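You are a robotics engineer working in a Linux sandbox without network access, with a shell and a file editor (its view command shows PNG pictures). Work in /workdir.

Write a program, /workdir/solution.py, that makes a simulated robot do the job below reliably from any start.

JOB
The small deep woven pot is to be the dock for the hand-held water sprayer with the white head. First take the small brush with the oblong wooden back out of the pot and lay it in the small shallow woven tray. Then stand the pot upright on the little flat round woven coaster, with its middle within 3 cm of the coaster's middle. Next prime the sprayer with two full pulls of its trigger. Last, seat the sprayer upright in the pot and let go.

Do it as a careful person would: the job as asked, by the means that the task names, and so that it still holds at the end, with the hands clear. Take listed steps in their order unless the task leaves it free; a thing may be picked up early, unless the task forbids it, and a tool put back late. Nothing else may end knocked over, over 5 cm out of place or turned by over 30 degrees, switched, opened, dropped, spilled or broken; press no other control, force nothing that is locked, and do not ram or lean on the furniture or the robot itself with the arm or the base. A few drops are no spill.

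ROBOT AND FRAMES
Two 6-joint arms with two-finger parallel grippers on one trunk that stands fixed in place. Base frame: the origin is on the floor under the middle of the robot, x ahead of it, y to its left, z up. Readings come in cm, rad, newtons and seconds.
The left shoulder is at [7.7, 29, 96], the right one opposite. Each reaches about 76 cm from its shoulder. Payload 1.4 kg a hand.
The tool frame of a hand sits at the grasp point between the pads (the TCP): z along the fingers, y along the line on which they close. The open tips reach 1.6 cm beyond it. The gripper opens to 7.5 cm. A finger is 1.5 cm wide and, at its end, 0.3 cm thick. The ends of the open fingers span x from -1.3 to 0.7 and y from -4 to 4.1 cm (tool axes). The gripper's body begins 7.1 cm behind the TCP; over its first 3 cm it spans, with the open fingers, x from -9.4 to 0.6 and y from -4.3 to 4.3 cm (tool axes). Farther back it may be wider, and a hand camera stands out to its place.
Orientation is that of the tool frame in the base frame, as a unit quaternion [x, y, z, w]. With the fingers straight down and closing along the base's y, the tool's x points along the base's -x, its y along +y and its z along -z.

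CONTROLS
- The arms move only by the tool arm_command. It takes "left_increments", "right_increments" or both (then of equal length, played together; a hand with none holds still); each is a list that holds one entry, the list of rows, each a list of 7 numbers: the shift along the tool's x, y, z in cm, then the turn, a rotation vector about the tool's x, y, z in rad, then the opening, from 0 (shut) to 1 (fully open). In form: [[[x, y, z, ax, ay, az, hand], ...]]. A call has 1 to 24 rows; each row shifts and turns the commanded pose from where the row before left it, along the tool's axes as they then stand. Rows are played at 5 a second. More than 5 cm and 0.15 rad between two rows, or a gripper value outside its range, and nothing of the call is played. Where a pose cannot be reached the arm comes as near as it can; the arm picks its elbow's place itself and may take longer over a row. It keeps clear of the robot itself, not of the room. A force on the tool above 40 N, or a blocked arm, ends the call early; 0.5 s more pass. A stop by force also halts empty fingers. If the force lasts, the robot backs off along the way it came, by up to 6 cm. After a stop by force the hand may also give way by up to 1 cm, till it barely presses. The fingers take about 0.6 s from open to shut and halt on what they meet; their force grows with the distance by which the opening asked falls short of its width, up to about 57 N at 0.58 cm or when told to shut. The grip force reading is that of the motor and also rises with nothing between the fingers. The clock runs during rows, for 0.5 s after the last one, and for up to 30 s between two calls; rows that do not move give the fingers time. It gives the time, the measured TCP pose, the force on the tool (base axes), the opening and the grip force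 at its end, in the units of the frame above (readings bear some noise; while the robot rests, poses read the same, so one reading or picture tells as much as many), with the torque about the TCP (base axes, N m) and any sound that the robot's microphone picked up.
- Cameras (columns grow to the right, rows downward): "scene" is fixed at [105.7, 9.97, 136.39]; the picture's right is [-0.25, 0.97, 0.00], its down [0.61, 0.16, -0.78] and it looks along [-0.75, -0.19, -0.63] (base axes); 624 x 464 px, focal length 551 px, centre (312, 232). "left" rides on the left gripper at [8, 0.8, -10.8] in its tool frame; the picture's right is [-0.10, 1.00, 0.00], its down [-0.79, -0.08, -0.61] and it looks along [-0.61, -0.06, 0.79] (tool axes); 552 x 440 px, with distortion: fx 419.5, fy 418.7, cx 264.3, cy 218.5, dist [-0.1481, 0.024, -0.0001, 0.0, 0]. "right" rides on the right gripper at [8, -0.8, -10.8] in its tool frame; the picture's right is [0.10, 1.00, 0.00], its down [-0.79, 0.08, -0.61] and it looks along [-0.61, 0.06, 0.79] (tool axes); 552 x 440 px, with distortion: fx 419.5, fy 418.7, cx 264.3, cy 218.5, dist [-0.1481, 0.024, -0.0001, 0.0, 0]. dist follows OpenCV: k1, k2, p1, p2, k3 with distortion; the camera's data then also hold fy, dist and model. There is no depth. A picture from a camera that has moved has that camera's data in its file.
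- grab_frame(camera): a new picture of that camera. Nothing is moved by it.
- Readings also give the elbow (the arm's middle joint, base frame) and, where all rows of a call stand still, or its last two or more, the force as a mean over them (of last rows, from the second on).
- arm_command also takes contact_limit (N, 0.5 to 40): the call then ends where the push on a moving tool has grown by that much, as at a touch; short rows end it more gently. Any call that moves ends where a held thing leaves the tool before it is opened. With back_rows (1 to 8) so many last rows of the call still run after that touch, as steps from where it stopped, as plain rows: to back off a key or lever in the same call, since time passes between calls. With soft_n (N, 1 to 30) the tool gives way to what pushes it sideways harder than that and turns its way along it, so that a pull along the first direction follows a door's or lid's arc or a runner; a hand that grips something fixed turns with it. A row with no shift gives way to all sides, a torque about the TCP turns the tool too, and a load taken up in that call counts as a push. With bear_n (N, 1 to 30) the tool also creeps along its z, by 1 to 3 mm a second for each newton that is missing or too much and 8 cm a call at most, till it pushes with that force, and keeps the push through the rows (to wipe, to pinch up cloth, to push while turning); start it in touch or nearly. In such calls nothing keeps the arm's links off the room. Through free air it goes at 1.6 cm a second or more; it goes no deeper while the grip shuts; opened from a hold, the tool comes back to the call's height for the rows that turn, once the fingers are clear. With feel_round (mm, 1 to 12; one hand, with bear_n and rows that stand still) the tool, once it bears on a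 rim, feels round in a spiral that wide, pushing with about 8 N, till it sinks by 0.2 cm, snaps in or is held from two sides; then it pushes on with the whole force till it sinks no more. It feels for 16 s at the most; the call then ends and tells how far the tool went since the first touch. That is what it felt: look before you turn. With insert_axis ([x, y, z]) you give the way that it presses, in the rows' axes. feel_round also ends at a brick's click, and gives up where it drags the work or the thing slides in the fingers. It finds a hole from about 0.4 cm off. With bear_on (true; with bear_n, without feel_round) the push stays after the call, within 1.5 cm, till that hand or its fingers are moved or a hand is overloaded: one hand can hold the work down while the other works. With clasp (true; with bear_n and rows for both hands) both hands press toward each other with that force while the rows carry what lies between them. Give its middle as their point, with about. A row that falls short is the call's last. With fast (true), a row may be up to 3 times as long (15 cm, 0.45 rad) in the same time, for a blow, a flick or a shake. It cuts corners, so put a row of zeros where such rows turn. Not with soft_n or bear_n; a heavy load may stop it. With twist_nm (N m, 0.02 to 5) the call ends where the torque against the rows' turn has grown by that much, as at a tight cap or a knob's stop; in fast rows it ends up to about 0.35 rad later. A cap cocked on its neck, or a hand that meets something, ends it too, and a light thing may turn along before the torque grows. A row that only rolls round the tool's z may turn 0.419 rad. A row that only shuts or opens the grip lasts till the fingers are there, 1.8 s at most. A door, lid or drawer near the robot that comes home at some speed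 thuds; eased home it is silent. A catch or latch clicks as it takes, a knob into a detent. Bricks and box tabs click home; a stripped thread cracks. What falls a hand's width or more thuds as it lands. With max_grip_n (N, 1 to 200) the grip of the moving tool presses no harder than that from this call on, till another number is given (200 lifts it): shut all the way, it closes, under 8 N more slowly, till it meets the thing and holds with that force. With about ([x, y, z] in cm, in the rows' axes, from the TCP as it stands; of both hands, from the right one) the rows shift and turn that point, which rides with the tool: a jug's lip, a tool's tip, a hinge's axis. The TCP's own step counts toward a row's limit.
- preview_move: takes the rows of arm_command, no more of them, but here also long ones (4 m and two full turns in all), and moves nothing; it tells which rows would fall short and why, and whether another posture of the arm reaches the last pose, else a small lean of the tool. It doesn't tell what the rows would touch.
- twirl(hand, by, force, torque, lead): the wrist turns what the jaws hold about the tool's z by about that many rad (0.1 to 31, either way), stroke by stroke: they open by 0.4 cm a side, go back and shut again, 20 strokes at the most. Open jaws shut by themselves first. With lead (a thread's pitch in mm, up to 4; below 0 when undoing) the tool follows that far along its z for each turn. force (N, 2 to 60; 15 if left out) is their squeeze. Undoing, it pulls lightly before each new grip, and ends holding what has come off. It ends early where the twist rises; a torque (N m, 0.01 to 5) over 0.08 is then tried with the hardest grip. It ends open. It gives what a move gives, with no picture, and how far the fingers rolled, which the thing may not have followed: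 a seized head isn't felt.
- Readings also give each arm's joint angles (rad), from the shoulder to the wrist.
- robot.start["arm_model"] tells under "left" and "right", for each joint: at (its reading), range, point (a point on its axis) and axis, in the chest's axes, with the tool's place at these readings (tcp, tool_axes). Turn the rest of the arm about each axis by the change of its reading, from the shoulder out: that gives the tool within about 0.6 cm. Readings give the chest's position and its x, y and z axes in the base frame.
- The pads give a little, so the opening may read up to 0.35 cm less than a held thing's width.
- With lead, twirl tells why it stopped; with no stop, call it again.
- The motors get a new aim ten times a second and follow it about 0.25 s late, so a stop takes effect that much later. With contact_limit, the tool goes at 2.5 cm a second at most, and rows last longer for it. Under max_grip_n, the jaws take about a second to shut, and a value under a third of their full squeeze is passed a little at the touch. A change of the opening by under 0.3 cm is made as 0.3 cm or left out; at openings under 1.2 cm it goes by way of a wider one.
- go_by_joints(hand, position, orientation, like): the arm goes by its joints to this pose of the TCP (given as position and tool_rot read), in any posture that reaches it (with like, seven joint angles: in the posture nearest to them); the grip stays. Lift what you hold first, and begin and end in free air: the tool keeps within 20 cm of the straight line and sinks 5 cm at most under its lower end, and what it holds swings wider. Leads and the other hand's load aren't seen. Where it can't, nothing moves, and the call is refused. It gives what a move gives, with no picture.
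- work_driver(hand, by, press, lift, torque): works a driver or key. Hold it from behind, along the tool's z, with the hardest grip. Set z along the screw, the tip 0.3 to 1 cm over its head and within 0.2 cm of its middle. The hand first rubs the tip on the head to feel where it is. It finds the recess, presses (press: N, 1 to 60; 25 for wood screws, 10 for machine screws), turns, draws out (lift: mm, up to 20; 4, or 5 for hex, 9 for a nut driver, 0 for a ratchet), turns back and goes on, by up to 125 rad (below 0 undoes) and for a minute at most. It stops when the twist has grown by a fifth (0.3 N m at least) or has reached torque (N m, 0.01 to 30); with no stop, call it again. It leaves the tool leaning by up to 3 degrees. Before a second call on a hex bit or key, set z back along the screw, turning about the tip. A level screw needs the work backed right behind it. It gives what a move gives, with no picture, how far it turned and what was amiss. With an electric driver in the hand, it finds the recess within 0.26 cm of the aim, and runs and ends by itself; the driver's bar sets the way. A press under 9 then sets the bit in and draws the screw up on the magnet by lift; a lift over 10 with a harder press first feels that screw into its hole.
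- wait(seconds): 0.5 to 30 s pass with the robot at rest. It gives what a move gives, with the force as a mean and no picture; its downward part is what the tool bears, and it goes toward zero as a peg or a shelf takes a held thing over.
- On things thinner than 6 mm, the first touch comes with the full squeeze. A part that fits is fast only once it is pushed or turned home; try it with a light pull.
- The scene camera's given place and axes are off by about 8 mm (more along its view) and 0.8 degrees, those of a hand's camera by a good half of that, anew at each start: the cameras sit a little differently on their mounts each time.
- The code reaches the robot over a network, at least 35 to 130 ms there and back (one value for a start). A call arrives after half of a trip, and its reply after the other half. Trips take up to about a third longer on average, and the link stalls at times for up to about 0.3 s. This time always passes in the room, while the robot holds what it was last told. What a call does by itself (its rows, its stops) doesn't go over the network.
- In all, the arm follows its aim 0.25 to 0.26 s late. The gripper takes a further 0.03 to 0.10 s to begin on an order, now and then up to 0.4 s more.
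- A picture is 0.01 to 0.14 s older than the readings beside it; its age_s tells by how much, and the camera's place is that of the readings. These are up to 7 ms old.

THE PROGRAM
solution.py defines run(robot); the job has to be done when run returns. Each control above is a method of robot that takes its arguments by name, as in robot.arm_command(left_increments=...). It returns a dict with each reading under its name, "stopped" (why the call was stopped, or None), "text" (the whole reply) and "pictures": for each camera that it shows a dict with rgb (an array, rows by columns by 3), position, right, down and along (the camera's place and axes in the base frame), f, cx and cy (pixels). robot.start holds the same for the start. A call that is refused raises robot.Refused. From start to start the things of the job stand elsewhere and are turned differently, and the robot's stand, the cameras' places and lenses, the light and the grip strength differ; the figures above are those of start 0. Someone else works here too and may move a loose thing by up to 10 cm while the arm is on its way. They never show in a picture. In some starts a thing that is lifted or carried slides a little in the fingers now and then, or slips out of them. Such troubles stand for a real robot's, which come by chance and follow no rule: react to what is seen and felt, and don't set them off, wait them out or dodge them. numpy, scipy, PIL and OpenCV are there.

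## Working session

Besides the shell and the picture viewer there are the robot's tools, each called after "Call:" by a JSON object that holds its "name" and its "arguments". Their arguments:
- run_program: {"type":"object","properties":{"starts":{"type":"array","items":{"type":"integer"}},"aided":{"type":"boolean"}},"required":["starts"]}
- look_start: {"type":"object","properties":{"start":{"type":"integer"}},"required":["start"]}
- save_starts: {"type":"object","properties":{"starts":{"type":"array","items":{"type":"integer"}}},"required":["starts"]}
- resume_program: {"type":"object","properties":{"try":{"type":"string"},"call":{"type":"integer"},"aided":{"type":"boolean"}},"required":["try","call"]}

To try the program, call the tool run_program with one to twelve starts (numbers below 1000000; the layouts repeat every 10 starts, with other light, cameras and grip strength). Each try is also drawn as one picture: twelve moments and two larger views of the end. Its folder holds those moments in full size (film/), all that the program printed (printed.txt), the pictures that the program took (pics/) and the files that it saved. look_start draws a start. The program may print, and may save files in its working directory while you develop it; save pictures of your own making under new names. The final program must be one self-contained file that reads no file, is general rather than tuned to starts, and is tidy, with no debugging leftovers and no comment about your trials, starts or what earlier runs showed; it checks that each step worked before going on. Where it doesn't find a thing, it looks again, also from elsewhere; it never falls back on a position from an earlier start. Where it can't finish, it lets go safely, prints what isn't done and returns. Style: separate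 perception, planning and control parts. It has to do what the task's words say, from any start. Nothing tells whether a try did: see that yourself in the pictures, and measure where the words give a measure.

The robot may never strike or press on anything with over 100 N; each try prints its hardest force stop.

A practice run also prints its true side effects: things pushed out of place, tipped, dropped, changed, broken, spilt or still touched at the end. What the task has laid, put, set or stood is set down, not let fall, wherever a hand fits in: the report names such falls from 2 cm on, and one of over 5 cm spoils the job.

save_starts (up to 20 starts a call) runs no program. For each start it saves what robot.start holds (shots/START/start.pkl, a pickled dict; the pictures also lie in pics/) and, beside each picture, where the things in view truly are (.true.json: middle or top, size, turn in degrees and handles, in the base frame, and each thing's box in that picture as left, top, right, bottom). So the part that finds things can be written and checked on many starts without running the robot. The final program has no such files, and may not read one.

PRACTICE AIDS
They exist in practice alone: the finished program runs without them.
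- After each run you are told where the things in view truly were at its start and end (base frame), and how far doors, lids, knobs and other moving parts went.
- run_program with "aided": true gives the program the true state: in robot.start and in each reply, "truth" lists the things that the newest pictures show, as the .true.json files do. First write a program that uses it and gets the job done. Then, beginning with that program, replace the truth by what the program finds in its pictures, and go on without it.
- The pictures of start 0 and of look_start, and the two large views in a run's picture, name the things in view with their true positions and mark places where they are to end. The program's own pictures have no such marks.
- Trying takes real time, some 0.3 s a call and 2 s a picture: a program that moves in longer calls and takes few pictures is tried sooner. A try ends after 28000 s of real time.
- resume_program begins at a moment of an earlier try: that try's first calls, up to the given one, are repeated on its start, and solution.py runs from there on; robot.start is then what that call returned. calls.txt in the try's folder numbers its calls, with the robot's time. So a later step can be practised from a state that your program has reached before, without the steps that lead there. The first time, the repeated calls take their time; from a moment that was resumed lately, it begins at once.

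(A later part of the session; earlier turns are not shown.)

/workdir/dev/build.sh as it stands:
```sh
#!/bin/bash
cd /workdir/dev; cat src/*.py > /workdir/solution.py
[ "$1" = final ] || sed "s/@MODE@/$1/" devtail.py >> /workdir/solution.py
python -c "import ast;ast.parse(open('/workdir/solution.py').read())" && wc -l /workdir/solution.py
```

Call:
{"name": "run_program", "arguments": {"starts": [310,312,315,316,317,319], "aided": true}}

```text
start 310: the program ran to its end; ended at 295 s after 232 calls; force stops 0; side effects: none; picture: runs/031_start310/film.png
truly, at the start (base frame, cm): small bristle brush middle [39.2, -4.0, 74.1], turned -90.0 degrees; small woven tray middle [37.7, -23.3, 73.1], turned -164.0 degrees; woven pot middle [39.2, -4.0, 75.0], turned -90.0 degrees; woven coaster middle [63.7, -3.6, 72.2], turned 13.0 degrees; trigger of the sprayer middle [52.2, 15.9, 89.1], turned to -0.0 degrees (shut 0.0, open 20.0); water sprayer middle [52.2, 12.0, 79.8], turned -90.0 degrees; woven pot top [39.2, -4.0, 72.3], turned -90.0 degrees; spray head of the water sprayer middle [52.2, 13.7, 83.1], turned -90.0 degrees
truly, at the end (base frame, cm): small bristle brush middle [37.8, -22.8, 74.1], turned -119.0 degrees; small woven tray middle [37.7, -23.3, 73.1], turned -164.0 degrees; woven pot middle [64.4, -3.2, 75.3], turned -85.0 degrees; woven coaster middle [63.8, -3.6, 72.2], turned 13.0 degrees; trigger of the sprayer middle [67.3, 0.4, 89.9], turned to -0.0 degrees (shut 0.0, open 20.0); water sprayer middle [65.5, -3.1, 80.6], turned -118.0 degrees; lid middle [46.0, -54.0, 83.9], turned -90.0 degrees; whole vine middle [45.1, 46.3, 72.4]; peeled vine middle [30.6, 52.5, 72.1]; whole vine middle [46.2, 47.0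, 72.4]; wood varnish tin middle [46.0, -54.0, 77.8], turned -90.0 degrees; whole vine middle [46.2, 55.9, 72.4]; paint brush middle [58.2, -42.0, 72.8], turned 85.0 degrees
truly, parts that move: trigger of the sprayer turns from 0 (shut) to 20 (open) degrees: -0 at the start, -0 to 20 on the way, -0 at the end
[belief of pot shifted 8 at call 76 ]
Trying to stand the pot on the coaster: can't find the coaster
The job is done.

start 312: the program ran to its end; ended at 252 s after 174 calls; force stops 0; side effects: none; picture: runs/031_start312/film.png
truly, at the start (base frame, cm): small bristle brush middle [47.0, -11.8, 74.1], turned -90.0 degrees; small woven tray middle [45.0, -32.4, 73.1], turned 90.0 degrees; woven pot middle [47.0, -11.8, 75.0], turned -90.0 degrees; woven coaster middle [67.9, -13.2, 72.2], turned -130.0 degrees; trigger of the sprayer middle [60.0, 8.1, 89.1], turned to -0.0 degrees (shut 0.0, open 20.0); water sprayer middle [60.0, 4.2, 79.8], turned -90.0 degrees; woven pot top [47.0, -11.8, 72.3], turned -90.0 degrees; whole vine middle [45.1, 51.3, 72.4]; lid middle [46.0, -49.0, 83.9], turned -90.0 degrees; whole vine middle [46.2, 52.0, 72.4]; spray head of the water sprayer middle [60.0, 5.9, 83.1], turned -90.0 degrees; peeled vine middle [30.6, 57.5, 72.1]; short piece of vine middle [34.2, 60.3, 72.1]; wood varnish tin middle [46.0, -49.0, 77.8], turned -90.0 degrees
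truly, at the end (base frame, cm): small bristle brush middle [45.3, -31.9, 74.1], turned -147.0 degrees; small woven tray middle [45.0, -32.4, 73.1], turned 90.0 degrees; woven pot middle [68.7, -13.0, 75.3], turned -101.0 degrees; woven coaster middle [67.9, -13.2, 72.2], turned -130.0 degrees; trigger of the sprayer middle [72.1, -9.2, 89.9], turned to -0.0 degrees (shut 0.0, open 20.0); water sprayer middle [70.3, -12.6, 80.6], turned -119.0 degrees; lid middle [46.0, -49.0, 83.9], turned -90.0 degrees; wood varnish tin middle [46.0, -49.0, 77.8], turned -90.0 degrees; whole vine middle [45.1, 51.3, 72.4]; peeled vine middle [30.6, 57.5, 72.1]; whole vine middle [46.2, 52.0, 72.4]; paint brush middle [66.0, -49.8, 72.8], turned 85.0 degrees
truly, parts that move: trigger of the sprayer turns from 0 (shut) to 20 (open) degrees: -0 at the start, -0 to 20 on the way, -0 at the end
Trying to lay the brush in the tray: the brush has slipped
Trying to lay the brush in the tray: the brush has slipped
The job is done.

start 315: the program ran to its end; ended at 207 s after 148 calls; force stops 0; side effects: none; picture: runs/031_start315/film.png
truly, at the start (base frame, cm): small bristle brush middle [47.0, 16.5, 74.1], turned -90.0 degrees; small woven tray middle [43.3, -13.7, 73.1], turned -148.0 degrees; woven pot middle [47.0, 16.5, 75.0], turned -90.0 degrees; woven coaster middle [68.6, 13.4, 72.2], turned -164.0 degrees; trigger of the sprayer middle [60.0, 36.4, 89.1], turned to -0.0 degrees (shut 0.0, open 20.0); water sprayer middle [60.0, 32.5, 79.8], turned -90.0 degrees; woven pot top [47.0, 16.5, 72.3], turned -90.0 degrees; lid middle [46.0, -49.0, 83.9], turned -90.0 degrees; wood varnish tin middle [46.0, -49.0, 77.8], turned -90.0 degrees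; paint brush middle [66.0, -21.5, 72.8], turned 85.0 degrees; spray head of the water sprayer middle [60.0, 34.2, 83.1], turned -90.0 degrees; whole vine middle [45.1, 51.3, 72.4]; whole vine middle [46.2, 52.0, 72.4]; peeled vine middle [30.6, 57.6, 72.1]
truly, at the end (base frame, cm): small bristle brush middle [43.6, -14.3, 74.1], turned -70.0 degrees; small woven tray middle [43.3, -13.7, 73.1], turned -147.0 degrees; woven pot middle [68.7, 13.2, 75.3], turned -97.0 degrees; trigger of the sprayer middle [73.2, 14.6, 89.9], turned to -0.0 degrees (shut 0.0, open 20.0); water sprayer middle [69.7, 12.8, 80.6], turned -153.0 degrees; whole vine middle [45.1, 51.3, 72.4]; peeled vine middle [30.6, 57.6, 72.1]; whole vine middle [46.2, 52.0, 72.4]; whole vine middle [46.1, 60.9, 72.4]; whole vine middle [36.3, 66.3, 72.4]
truly, parts that move: trigger of the sprayer turns from 0 (shut) to 20 (open) degrees: -0 at the start, -0 to 20 on the way, -0 at the end
The job is done.

start 316: the program ran to its end; ended at 232 s after 156 calls; force stops 0; side effects: none; picture: runs/031_start316/film.png
truly, at the start (base frame, cm): small bristle brush middle [54.6, -9.0, 74.1], turned -90.0 degrees; small woven tray middle [59.3, -30.2, 73.1], turned -170.0 degrees; woven pot middle [54.6, -9.0, 75.0], turned -90.0 degrees; woven coaster middle [74.1, -5.2, 72.2], turned -151.0 degrees; trigger of the sprayer middle [67.6, 10.9, 89.1], turned to -0.0 degrees (shut 0.0, open 20.0); water sprayer middle [67.6, 7.0, 79.8], turned -90.0 degrees; woven pot top [54.6, -9.0, 72.3], turned -90.0 degrees; spray head of the water sprayer middle [67.6, 8.7, 83.1], turned -90.0 degrees
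truly, at the end (base frame, cm): small bristle brush middle [59.7, -30.2, 74.1], turned -148.0 degrees; small woven tray middle [59.3, -30.2, 73.1], turned -170.0 degrees; woven pot middle [74.0, -5.4, 75.3], turned -71.0 degrees; trigger of the sprayer middle [78.0, -2.5, 89.9], turned to -0.0 degrees (shut 0.0, open 20.0); water sprayer middle [75.0, -5.1, 80.6], turned -138.0 degrees; peeled vine middle [30.6, 47.5, 72.1]; whole vine middle [45.1, 41.3, 72.4]; whole vine middle [46.2, 42.0, 72.4]; lid middle [46.0, -59.0, 83.9], turned -90.0 degrees; whole vine middle [46.2, 50.9, 72.4]; whole vine middle [36.3, 56.3, 72.4]; wood varnish tin middle [46.0, -59.0, 77.8], turned -90.0 degrees; whole vine middle [40.0, 66.3, 72.7]; long whole vine middle [30.3, 67.5, 72.2]
truly, parts that move: trigger of the sprayer turns from 0 (shut) to 20 (open) degrees: -0 at the start, -0 to 20 on the way, -0 at the end
[belief of pot shifted 9 at call 4 ]
[belief of coaster shifted 4 at call 41 ]
The job is done.

start 317: the program ran to its end; ended at 264 s after 173 calls; force stops 0; side effects: none; picture: runs/031_start317/film.png
truly, at the start (base frame, cm): small bristle brush middle [52.0, -3.9, 74.1], turned -90.0 degrees; small woven tray middle [44.3, -23.5, 73.1], turned 112.0 degrees; woven pot middle [52.0, -3.9, 75.0], turned -90.0 degrees; woven coaster middle [72.4, 0.2, 72.2], turned -28.0 degrees; trigger of the sprayer middle [65.0, 16.0, 89.1], turned to -0.0 degrees (shut 0.0, open 20.0); water sprayer middle [65.0, 12.1, 79.8], turned -90.0 degrees; woven pot top [52.0, -3.9, 72.3], turned -90.0 degrees; spray head of the water sprayer middle [65.0, 13.8, 83.1], turned -90.0 degrees
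truly, at the end (base frame, cm): small bristle brush middle [45.2, -22.8, 74.1], turned -129.0 degrees; small woven tray middle [44.3, -23.5, 73.1], turned 112.0 degrees; woven pot middle [72.2, 0.4, 75.3], turned -58.0 degrees; trigger of the sprayer middle [75.5, 3.3, 89.9], turned to -0.0 degrees (shut 0.0, open 20.0); water sprayer middle [72.5, 0.8, 80.6], turned -139.0 degrees; peeled vine middle [35.6, 47.5, 72.1]; whole vine middle [50.1, 41.3, 72.4]; whole vine middle [51.2, 42.0, 72.4]; whole vine middle [41.3, 56.3, 72.4]; lid middle [51.0, -59.0, 83.9], turned -90.0 degrees; whole vine middle [51.2, 50.9, 72.4]; wood varnish tin middle [51.0, -59.0, 77.8], turned -90.0 degrees; long whole vine middle [35.3, 67.5, 72.2]; whole vine middle [45.0, 66.3, 72.7]
truly, parts that move: trigger of the sprayer turns from 0 (shut) to 20 (open) degrees: -0 at the start, -0 to 20 on the way, -0 at the end
The job is done.

start 319: the program ran to its end; ended at 205 s after 147 calls; force stops 0; side effects: none; picture: runs/031_start319/film.png
truly, at the start (base frame, cm): small bristle brush middle [47.0, -0.6, 74.1], turned -90.0 degrees; small woven tray middle [46.9, -31.9, 73.1], turned -36.0 degrees; woven pot middle [47.0, -0.6, 75.0], turned -90.0 degrees; woven coaster middle [64.7, -1.4, 72.2], turned 11.0 degrees; trigger of the sprayer middle [60.0, 19.3, 89.1], turned to -0.0 degrees (shut 0.0, open 20.0); water sprayer middle [60.0, 15.4, 79.8], turned -90.0 degrees; woven pot top [47.0, -0.6, 72.3], turned -90.0 degrees; spray head of the water sprayer middle [60.0, 17.1, 83.1], turned -90.0 degrees; whole vine middle [45.1, 41.3, 72.4]; whole vine middle [46.2, 42.0, 72.4]; peeled vine middle [30.6, 47.5, 72.1]
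truly, at the end (base frame, cm): small bristle brush middle [47.1, -32.1, 74.1], turned -139.0 degrees; small woven tray middle [46.9, -31.9, 73.1], turned -36.0 degrees; woven pot middle [64.9, -1.0, 75.3], turned -115.0 degrees; trigger of the sprayer middle [69.2, 1.7, 89.9], turned to -0.0 degrees (shut 0.0, open 20.0); water sprayer middle [66.3, -0.9, 80.6], turned -138.0 degrees; peeled vine middle [30.6, 47.5, 72.1]; whole vine middle [45.1, 41.3, 72.4]; whole vine middle [46.2, 42.0, 72.4]; lid middle [46.0, -59.0, 83.9], turned -90.0 degrees; whole vine middle [46.2, 50.9, 72.4]; whole vine middle [36.3, 56.3, 72.4]; wood varnish tin middle [46.0, -59.0, 77.8], turned -90.0 degrees; whole vine middle [40.0, 66.3, 72.7]; long whole vine middle [30.3, 67.5, 72.2]; paint brush middle [66.0, -38.6, 72.8], turned 85.0 degrees
truly, parts that move: trigger of the sprayer turns from 0 (shut) to 20 (open) degrees: -0 at the start, -0 to 20 on the way, -0 at the end
The job is done.
```

```bash
cd /workdir/dev && ./build.sh final 2>&1 | tail; cd /workdir; wc -l solution.py; awk 'length>120' solution.py | wc -l; grep -n -i -E "truth|debug|devtail|inject|pickle|open\(|start [0-9]|trial" solution.py | head; python -c "import solution; print('ok')" 2>&1 | tail -2
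```

```text
1586 /workdir/solution.py
1586 solution.py
0
ok
```

```bash
cd /workdir; sed -n 1,420p solution.py
```

```text
"""Dock a water sprayer in a woven pot.

The brush goes from the pot into the tray, the pot onto the coaster; the sprayer is primed
with two pulls of its trigger and then seated in the pot.

Parts: geometry and shapes, perception (Picture, Sighting, World, Eyes), planning (Kinematics,
Planner), control (Hands, Skills) and the job itself (Job). Lengths are in cm, angles in rad.
"""
import contextlib
import itertools
from collections import namedtuple

import cv2
import numpy as np
from numpy.linalg import inv
from scipy.spatial import ConvexHull
from scipy.spatial.transform import Rotation

HANDS = ("left", "right")
UP = np.array([0.0, 0.0, 1.0])
TABLE_Z = 72.0
DEG = np.pi / 180


class Setback(Exception):
    """A step did not work out as planned."""


# ======================================================================================
# Geometry and shapes
# ======================================================================================

def pose(position=(0, 0, 0), rotation=np.eye(3)):
    """4 x 4 transforms; the arguments may hold many."""
    position, rotation = np.asarray(position, float), np.asarray(rotation, float)
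    result = np.zeros(np.broadcast_shapes(position.shape[:-1], rotation.shape[:-2]) + (4, 4))
    result[..., :3, :3], result[..., :3, 3], result[..., 3, 3] = rotation, position, 1
    return result


def turn(axis, angle):
    """Rotation matrices about the axis "x", "y" or "z"."""
    i, j = {"x": (1, 2), "y": (2, 0), "z": (0, 1)}[axis]
    result = np.broadcast_to(np.eye(3), np.shape(angle) + (3, 3)).copy()
    result[..., i, i] = result[..., j, j] = np.cos(angle)
    result[..., j, i], result[..., i, j] = np.sin(angle), -np.sin(angle)
    return result


def rotation_of(vector):
    return Rotation.from_rotvec(vector).as_matrix()


def vector_of(rotation):
    return Rotation.from_matrix(rotation).as_rotvec()


def nudge(six):
    """The transform of a shift (first three) and a rotation vector (last three)."""
    return pose(six[..., :3], rotation_of(six[..., 3:]))


def six_of(transform):
    return np.concatenate([transform[..., :3, 3], vector_of(transform[..., :3, :3])], -1)


def apply(transform, points):
    return points @ np.swapaxes(transform[..., :3, :3], -1, -2) + transform[..., None, :3, 3]


def shifted(transform, shift):
    return pose(shift) @ transform


def yaw_of(transform):
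    return np.arctan2(transform[1, 0], transform[0, 0])


def lean_of(transform):
    return np.arccos(transform[..., 2, 2].clip(-1, 1))


def wrapped(angle, period=2 * np.pi):
    return (angle + period / 2) % period - period / 2


def gap(a, b):
    """Level distance between the origins of two transforms."""
    return np.linalg.norm((a - b)[..., :2, 3], axis=-1)


def way_length(a, b, per_rad):
    """How far apart two poses are; a turn counts so many cm to the rad."""
    step = six_of(inv(a) @ b)
    return np.maximum(np.linalg.norm(step[..., :3], axis=-1), per_rad * np.linalg.norm(step[..., 3:], axis=-1))


def other_hand(hand):
    return HANDS[hand == "left"]


def lathe(*profile, sides=32):
    """Points of a round solid, from (radius, height) pairs."""
    a = np.linspace(0, 2 * np.pi, sides, endpoint=False)
    return np.array([(r * c, r * s, z) for r, z in profile for c, s in zip(np.cos(a), np.sin(a))])


def box(xs, ys, zs):
    return np.array(list(itertools.product(xs, ys, zs)), float)


def slab(profile, half_width):
    """Points of a flat solid, from its outline in x and z."""
    return np.array([(x, y, z) for x, z in profile for y in (-half_width, half_width)])


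# A thing is a list of convex parts; its origin lies in the middle of its foot, and its x runs
# along the brush's back or the sprayer's nozzle. The cue tells how a part shows in a picture.
Part = namedtuple("Part", "cue points")
POT_RADIUS, POT_HEIGHT = 6.1, 5.9
SHAPES = {
    "tray": [Part("weave", lathe((6.8, 0.0), (7.8, 0.8), (8.25, 2.1)))],
    "pot": [Part("weave", lathe((4.9, 0.0), (5.7, 1.0), (6.05, 2.6), (POT_RADIUS, 5.8)))],
    "coaster": [Part("weave", lathe((4.6, 0.2)))],
    "brush": [Part("wood", np.vstack([box((-4.0, 4.0), (-1.8, 1.8), (2.7, 3.1)),
                                      box((-4.7, 4.7), (-1.0, 1.0), (2.7, 3.1)),
                                      box((-4.2, 4.2), (-1.4, 1.4), (3.4,))])),
              Part(None, box((-4.3, 4.3), (-1.5, 1.5), (0.0, 2.1)))],
    "sprayer": [Part("blue", lathe((1.8, 14.3), (1.8, 16.0), sides=20)),
                Part("blue", slab([(3.15, 19.3), (3.95, 19.3), (4.65, 16.6), (3.87, 16.6)], 0.65)),
                Part("blue", slab([(3.87, 16.6), (4.65, 16.6), (4.45, 14.55), (3.85, 14.55)], 0.65)),
                Part("blue", lathe((0.75, 5.1), (0.65, 6.2), sides=12)[:, [2, 1, 0]] + 20.3 * UP),
                Part(None, box((-2.8, 5.1), (-1.1, 1.1), (19.25, 21.4))),
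                Part(None, lathe((1.1, 16.0), (1.1, 19.3), sides=12)),
                Part(None, lathe((3.2, 0.0), (3.2, 11.2), (1.55, 14.3), sides=16))],
}


def rolled_brush(angle):
    """The brush's parts after it has rolled over, when all of its back's edge shows."""
    back, bristles = SHAPES["brush"]
    back = back._replace(points=np.vstack([back.points, back.points[:16] - 0.75 * UP]))
    roll = pose(1.7 * UP, turn("x", angle)) @ pose(-1.7 * UP)
    return [part._replace(points=apply(roll, part.points)) for part in (back, bristles)]


# The looks that a thing may have when it has fallen: its parts, and how far it may lean on a wall.
FALLS = {"brush": list(itertools.product((SHAPES["brush"], rolled_brush(75 * DEG), rolled_brush(np.pi)),
                                         DEG * np.array([0, 18, 32, 46, 60])))}
POINTS = {name: np.vstack([part.points for part in parts]) for name, parts in SHAPES.items()}
ROUND = ("tray", "pot", "coaster")
RESTS_ON = {"brush": ("pot", "tray"), "pot": ("coaster",), "sprayer": ("pot",)}
WEIGHT = {"brush": 0.3, "pot": 0.6, "sprayer": 2.9}     # N
FLOOR = 0.38        # height of the coaster's top and of the pot's and the tray's floor
FULL_OPENING = 7.5
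THINNEST = 0.12     # opening under which shut fingers are empty


# The things as bodies to keep clear of: upright tubes (x, inner and outer radius, bottom, top).
BODIES = {"tray": [(0, 7.0, 8.3, 0, 2.2)], "pot": [(0, 5.55, 6.15, 0, POT_HEIGHT)], "coaster": [(0, -9, 4.6, 0, FLOOR)],
          "brush": [(x, -9, 1.9, 0, 3.4) for x in (-3, 0, 3)],
          "sprayer": [(0, -9, 3.2, 0, 13), (0, -9, 1.8, 13, 19.2), (4, -9, 0.8, 14.5, 19.2),
                      *[(x, -9, 1.3, 19.2, 21.4) for x in (-1.7, 0.5, 2.8, 5)]]}


def clearance(points, name, place, solid=False):
    """Distance of points from a thing; as a solid, a pot is taken to be full to its rim."""
    x, inner, outer, bottom, top = np.array(BODIES[name]).T
    local = apply(inv(place), points)
    radius = np.hypot(local[..., :1] - x, local[..., 1:2])
    aside = radius - outer if solid else np.maximum(radius - outer, inner - radius)
    above = np.maximum(local[..., 2:] - top, bottom - local[..., 2:])
    return (np.hypot(aside.clip(0), above.clip(0)) + np.maximum(aside, above).clip(None, 0)).min(-1)


def finger(side, opening, whole=False):
    """One finger in the tool frame: its slim end, or all of it."""
    cuts = [(1.6, -0.6, 0.6, 0.2), (-0.6, -2.2, 0.62, 0.55)] + whole * [(-7.1, -7.5, 0.7, 2.7)]
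    return np.vstack([box((top, bottom), (side * opening / 2, side * (opening / 2 + thick)), (z,))
                      for z, top, bottom, thick in cuts])


# ======================================================================================
# Perception
# ======================================================================================

def disc(size):
    size = max(3, int(size) | 1)
    return cv2.getStructuringElement(cv2.MORPH_ELLIPSE, (size, size))


def blurred(image, sigma):
    return cv2.GaussianBlur(image, (0, 0), sigma)


def lookup(image, pixels):
    """Interpolated values of an image at these pixels; zero outside of it."""
    flat = np.clip(pixels, -9, 9999).reshape(-1, pixels.shape[-2], 2).astype(np.float32)
    rows = [cv2.remap(image, flat[i:i + 30000], None, cv2.INTER_LINEAR)
            for i in range(0, len(flat), 30000)]
    return np.vstack(rows).reshape(pixels.shape[:-1])


class Picture:
    """One picture with its lens, and the cues by which the things show in it."""

    def __init__(self, camera, data):
        self.camera, self.rgb = camera, data["rgb"].astype(np.float32)
        self.focal = np.array([data["f"], data.get("fy", data["f"])])
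        self.centre = np.array([data["cx"], data["cy"]]) - 0.5
        self.radial = data.get("dist", (0, 0))[:2]
        axes = np.array([data["right"], data["down"], data["along"]]).T
        self.given_pose = pose(data["position"], Rotation.from_matrix(axes).as_matrix())
        self.cues = {}

    def project(self, points):
        """Pixels of points in the camera's frame."""
        flat = points[..., :2] / np.maximum(points[..., 2:], 0.5)
        r2 = np.minimum((flat ** 2).sum(-1, keepdims=True), 1.2)
        return flat * (1 + self.radial[0] * r2 + self.radial[1] * r2 ** 2) * self.focal + self.centre

    def scale(self, points):
        """Pixels per cm at points in the camera's frame."""
        return self.focal[0] / np.maximum(points[..., 2], 4.0)

    def cover(self, solids):
        """Mask of the pixels that these convex solids cover (points in the camera's frame)."""
        mask = np.zeros(self.rgb.shape[:2], np.uint8)
        for points in solids:
            if points[:, 2].max() > 1:
                hull = cv2.convexHull(np.round(self.project(points)).astype(np.int32))
                cv2.fillConvexPoly(mask, hull, 1)
        return mask

    def cue(self, kind, scale):
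        """Map from 0 to 1 of how much each pixel looks like this kind, at about this scale."""
        scale = 1.3 ** round(np.log(scale) / np.log(1.3)) if kind in ("weave", "wood") else 0
        if (kind, scale) not in self.cues:
            self.cues[kind, scale] = np.clip(getattr(self, "_" + kind)(scale), 0, 1).astype(np.float32)
        return self.cues[kind, scale]

    def _weave(self, scale):
        grey = np.log(blurred(self.rgb.mean(2), max(0.5, 0.04 * scale)) + 8)
        kernel = disc(max(7, 0.8 * scale))
        ripple = (cv2.morphologyEx(grey, cv2.MORPH_CLOSE, kernel)
                  - cv2.morphologyEx(grey, cv2.MORPH_OPEN, kernel))
        return (ripple - 0.12) / 0.35

    def _wood(self, scale):
        colour = np.log(blurred(self.rgb, max(0.7, 0.04 * scale)) + 15)
        tints = colour[..., 0] - colour[..., 1], colour[..., 1] - colour[..., 2]
        red, yellow = (tint - np.median(tint) for tint in tints)
        warm = np.minimum((red - 0.06) / 0.08, (0.7 - yellow) / 0.15).clip(0, 1) * (1 - self.cue("weave", scale))
        light = np.exp(colour[..., 0])
        patches = cv2.morphologyEx(warm * light, cv2.MORPH_OPEN, disc(0.7 * scale))
        brightest = cv2.dilate(patches, np.ones((int(4 * scale),) * 2))
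        warm *= ((light / (brightest + 1) - 0.35) / 0.2).clip(0, 1)
        return cv2.morphologyEx(warm, cv2.MORPH_OPEN, disc(0.7 * scale))

    def _blue(self, _):
        colour = blurred(self.rgb, 0.6)
        colour = colour / np.median(colour.reshape(-1, 3) / (colour.mean(2).reshape(-1, 1) + 1), axis=0)
        return ((colour[..., 2] - colour[..., 0]) / (colour[..., 2] + 15) - 0.15) / 0.3

    def _dark(self, _):
        return (5.5 - np.log(blurred(self.rgb[..., 0], 0.6) + 8)) / 3


def outline(pixels, count):
    """Evenly spaced samples on the convex outline of projected points (many sets at once).

    Gives the two point indices between which each sample lies, its share of the way from the
    first to the second, its pixel and the outward normal.
    """
    angles = np.linspace(0, 2 * np.pi, count, endpoint=False) + 0.01
    corners = np.argmax(pixels @ np.array([np.cos(angles), np.sin(angles)]), axis=-2)
    starts = np.take_along_axis(pixels, corners[..., None], -2)
    steps = np.roll(starts, -1, -2) - starts
    lengths = np.linalg.norm(steps, axis=-1) + 1e-9
    ends = np.cumsum(lengths, -1)
    way = (np.arange(count) + 0.5) / count * ends[..., -1:]
    side = (way[..., None] > ends[..., None, :]).sum(-1)
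    first, second, length, end = (np.take_along_axis(a, side, -1)
                                  for a in (corners, np.roll(corners, -1, -1), lengths, ends))
    start, step = (np.take_along_axis(a, side[..., None], -2) for a in (starts, steps))
    share = 1 - (end - way) / length
    normal = step[..., ::-1] * (1, -1) / length[..., None]
    return first, second, share, start + share[..., None] * step, normal


# A measurement of a small step away from a pose, as information matrix and vector; how many
# points of the outline have an edge in the picture, and their share of those in view.
Match = namedtuple("Match", "matrix vector count share")

# Random steps of several sizes, with which the surroundings of a pose are sampled.
SCATTER = (np.random.default_rng(0).normal(size=(900, 6))
           * np.repeat([0, 0.15, 0.4, 1, 1.4], [1, 99, 200, 400, 200])[:, None])


class Sighting:
    """Matches the parts of one thing against one picture; poses are in the camera's frame."""

    PROBE = {"weave": 0.7, "wood": 0.6, "blue": 0.3, "dark": 0.15}   # cm either side of an outline
    CONTRAST = {"weave": 0.25, "wood": 0.3, "blue": 0.35, "dark": 0.06}
    SEARCH = {"weave": 1.2, "wood": 1.1, "blue": 0.6, "dark": 0.2}   # cm within which edges are sought

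    def __init__(self, picture, parts, hidden, near):
        self.picture, self.all_parts = picture, parts
        self.parts = [p for p in parts if p.cue]
        self.kind = self.parts[0].cue
        self.middle = self.parts[0].points.mean(0)
        self.seen = np.ones(picture.rgb.shape[:2], np.float32) - hidden
        self.cue = picture.cue(self.kind, float(self.scale(near)))

    def scale(self, place):
        return self.picture.scale(apply(place, self.middle[None]))[..., 0]

    def stepped(self, place, steps):
        """The poses after small steps, which turn the thing about the middle of its first part."""
        return place @ pose(self.middle) @ nudge(steps) @ pose(-self.middle)

    def fill(self, places):
        """How much the middle of the first part looks like the thing at each pose; a cheap test."""
        core = self.middle + np.abs(self.parts[0].points - self.middle).max(0)[[1, 1, 2]] * lathe((0.7, 0.3), sides=6)
        return lookup(self.cue * self.seen, self.picture.project(apply(places, core))).mean(-1)

    def score(self, places, parts=None):
        """Contrast across the outline at each pose (to 1), and the share of the outline in view."""
        reach = np.maximum(self.PROBE[self.kind] * self.scale(places), 1.5)[..., None, None]
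        contrast, shown = [], []
        for part in self.parts[:parts]:
            *_, pixel, normal = outline(self.picture.project(apply(places, part.points)), 24)
            inner, outer = pixel - reach * normal, pixel + reach * normal
            seen = lookup(self.seen, inner) * lookup(self.seen, outer)
            contrast.append(seen * (lookup(self.cue, inner) - lookup(self.cue, outer)))
            shown.append(seen)
        weights = np.array([2.0] + [1.0] * (len(shown) - 1))
        return (np.average(np.mean(values, -1), 0, weights) for values in (contrast, shown))

    def explained(self, place):
        """The share that the thing covers of those patches of its cue on which it lies."""
        cover = self.picture.cover([apply(place, part.points) for part in self.parts]) > 0
        _, patches = cv2.connectedComponents((self.cue * self.seen > 0.5).astype(np.uint8))
        met = np.isin(patches, patches[cover]) & (patches > 0)
        return (met & cover).sum() / max(1, met.sum())

    def edges(self, place, search):
        """Outline points, their normals, their edges in the picture, and how many are in view."""
        scale = float(self.scale(place))
        width = int(max(3, self.PROBE[self.kind] * scale))
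        reach = int(max(5, 2 * search * self.SEARCH[self.kind] * scale))
        offsets = 0.5 * (np.arange(-reach - width, reach + width) + 0.5)
        found, in_view = [], 0
        for part in self.parts:
            first, second, share, _, normal = outline(self.picture.project(apply(place, part.points)), 60)
            points = part.points[first] + share[:, None] * (part.points[second] - part.points[first])
            pixel = self.picture.project(apply(place, points))
            probes = pixel[:, None] + offsets[:, None] * normal[:, None]
            sums = np.pad(np.cumsum(lookup(self.cue, probes), 1), ((0, 0), (1, 0)))
            step = (2 * sums[:, width:-width] - sums[:, :-2 * width] - sums[:, 2 * width:]) / width
            best = np.argmax(step - 0.05 * np.linspace(-1, 1, 2 * reach + 1) ** 2, axis=1)
            edge = pixel + 0.5 * (best - reach)[:, None] * normal
            across = np.array([-0.5, 0, 0.5])[:, None] * width * normal[:, None]
            sharp = (step.max(1) > self.CONTRAST[self.kind]) & (best > 0) & (best < 2 * reach)
            clear = [lookup(self.seen, at[:, None] + across).min(1) > 0.9 for at in (pixel, edge)]
            shown = clear[0] & (clear[1] | ~sharp) & ~self.screened(part, place, points)
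            good = shown & sharp
            found.append((points[good], normal[good], edge[good]))
            in_view += shown.sum()
        return *(np.vstack(column) for column in zip(*found)), in_view

    def screened(self, part, place, points):
        """Which points of a part lie behind, or at the joint with, another part of the thing."""
        eye = inv(place)[:3, 3]
        rays = (eye - points) / np.linalg.norm(eye - points, axis=1, keepdims=True)
        way = points[:, None] + np.arange(0, 8, 0.5)[:, None] * rays[:, None]
        result = np.zeros(len(points), bool)
        for other in self.all_parts:
            if other is not part:
                faces = ConvexHull(other.points).equations
                result |= ((way @ faces[:, :3].T + faces[:, 3]).max(-1) < 0.08).any(1)
        return result

    def guess(self, place, covariance):
        """The likely step away from a pose after which the outline has the most contrast."""
        root, best = np.linalg.cholesky(covariance), np.zeros(6)
        for draws in (SCATTER, 0.25 * SCATTER[::3]):
            draws = best + draws
            score, _ = self.score(self.stepped(place, draws @ root.T))
            best = draws[np.argmax(score - 0.004 * (draws ** 2).sum(1))]
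        return root @ best

    def fit(self, place, covariance):
        """Measures the step from a pose to where the picture shows the thing; None if it doesn't."""
        step, prior = self.guess(place, covariance), inv(4 * covariance)
        noise = 0.7 + {"weave": 0.07, "wood": 0.09}.get(self.kind, 0.01) * float(self.scale(place))
        nudges = np.vstack([np.zeros(6), 1e-4 * np.eye(6)])
        for search in (1.0, 0.8, 0.6, 0.5):
            points, normal, edge, in_view = self.edges(self.stepped(place, step), search)
            if len(points) < 8:
                return None
            for _ in range(3):
                pixels = self.picture.project(apply(self.stepped(place, step + nudges), points))
                misses = ((edge - pixels) * normal).sum(-1)
                miss, slope = misses[0], (misses[0] - misses[1:]).T / 1e-4
                spread = max(noise, 1.5 * np.median(np.abs(miss)))
                weight = 0.2 / noise ** 2 / (1 + (miss / spread) ** 2) ** 2
                matrix, vector = slope.T @ (weight[:, None] * slope), slope.T @ (weight * (miss + slope @ step))
                step = np.linalg.solve(prior + matrix, vector)
        count = (np.abs(miss) < 2.7 * noise).sum()
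        return Match(matrix, vector, count, count / in_view)


class World:
    """Where the things and the hands truly are: one Kalman filter over all pictures.

    Beside the things' poses it keeps the errors of the scene camera, of each hand camera's mount,
    of each arm's joint readings, and a rest of each hand's error that drifts as the arm moves.
    """
```

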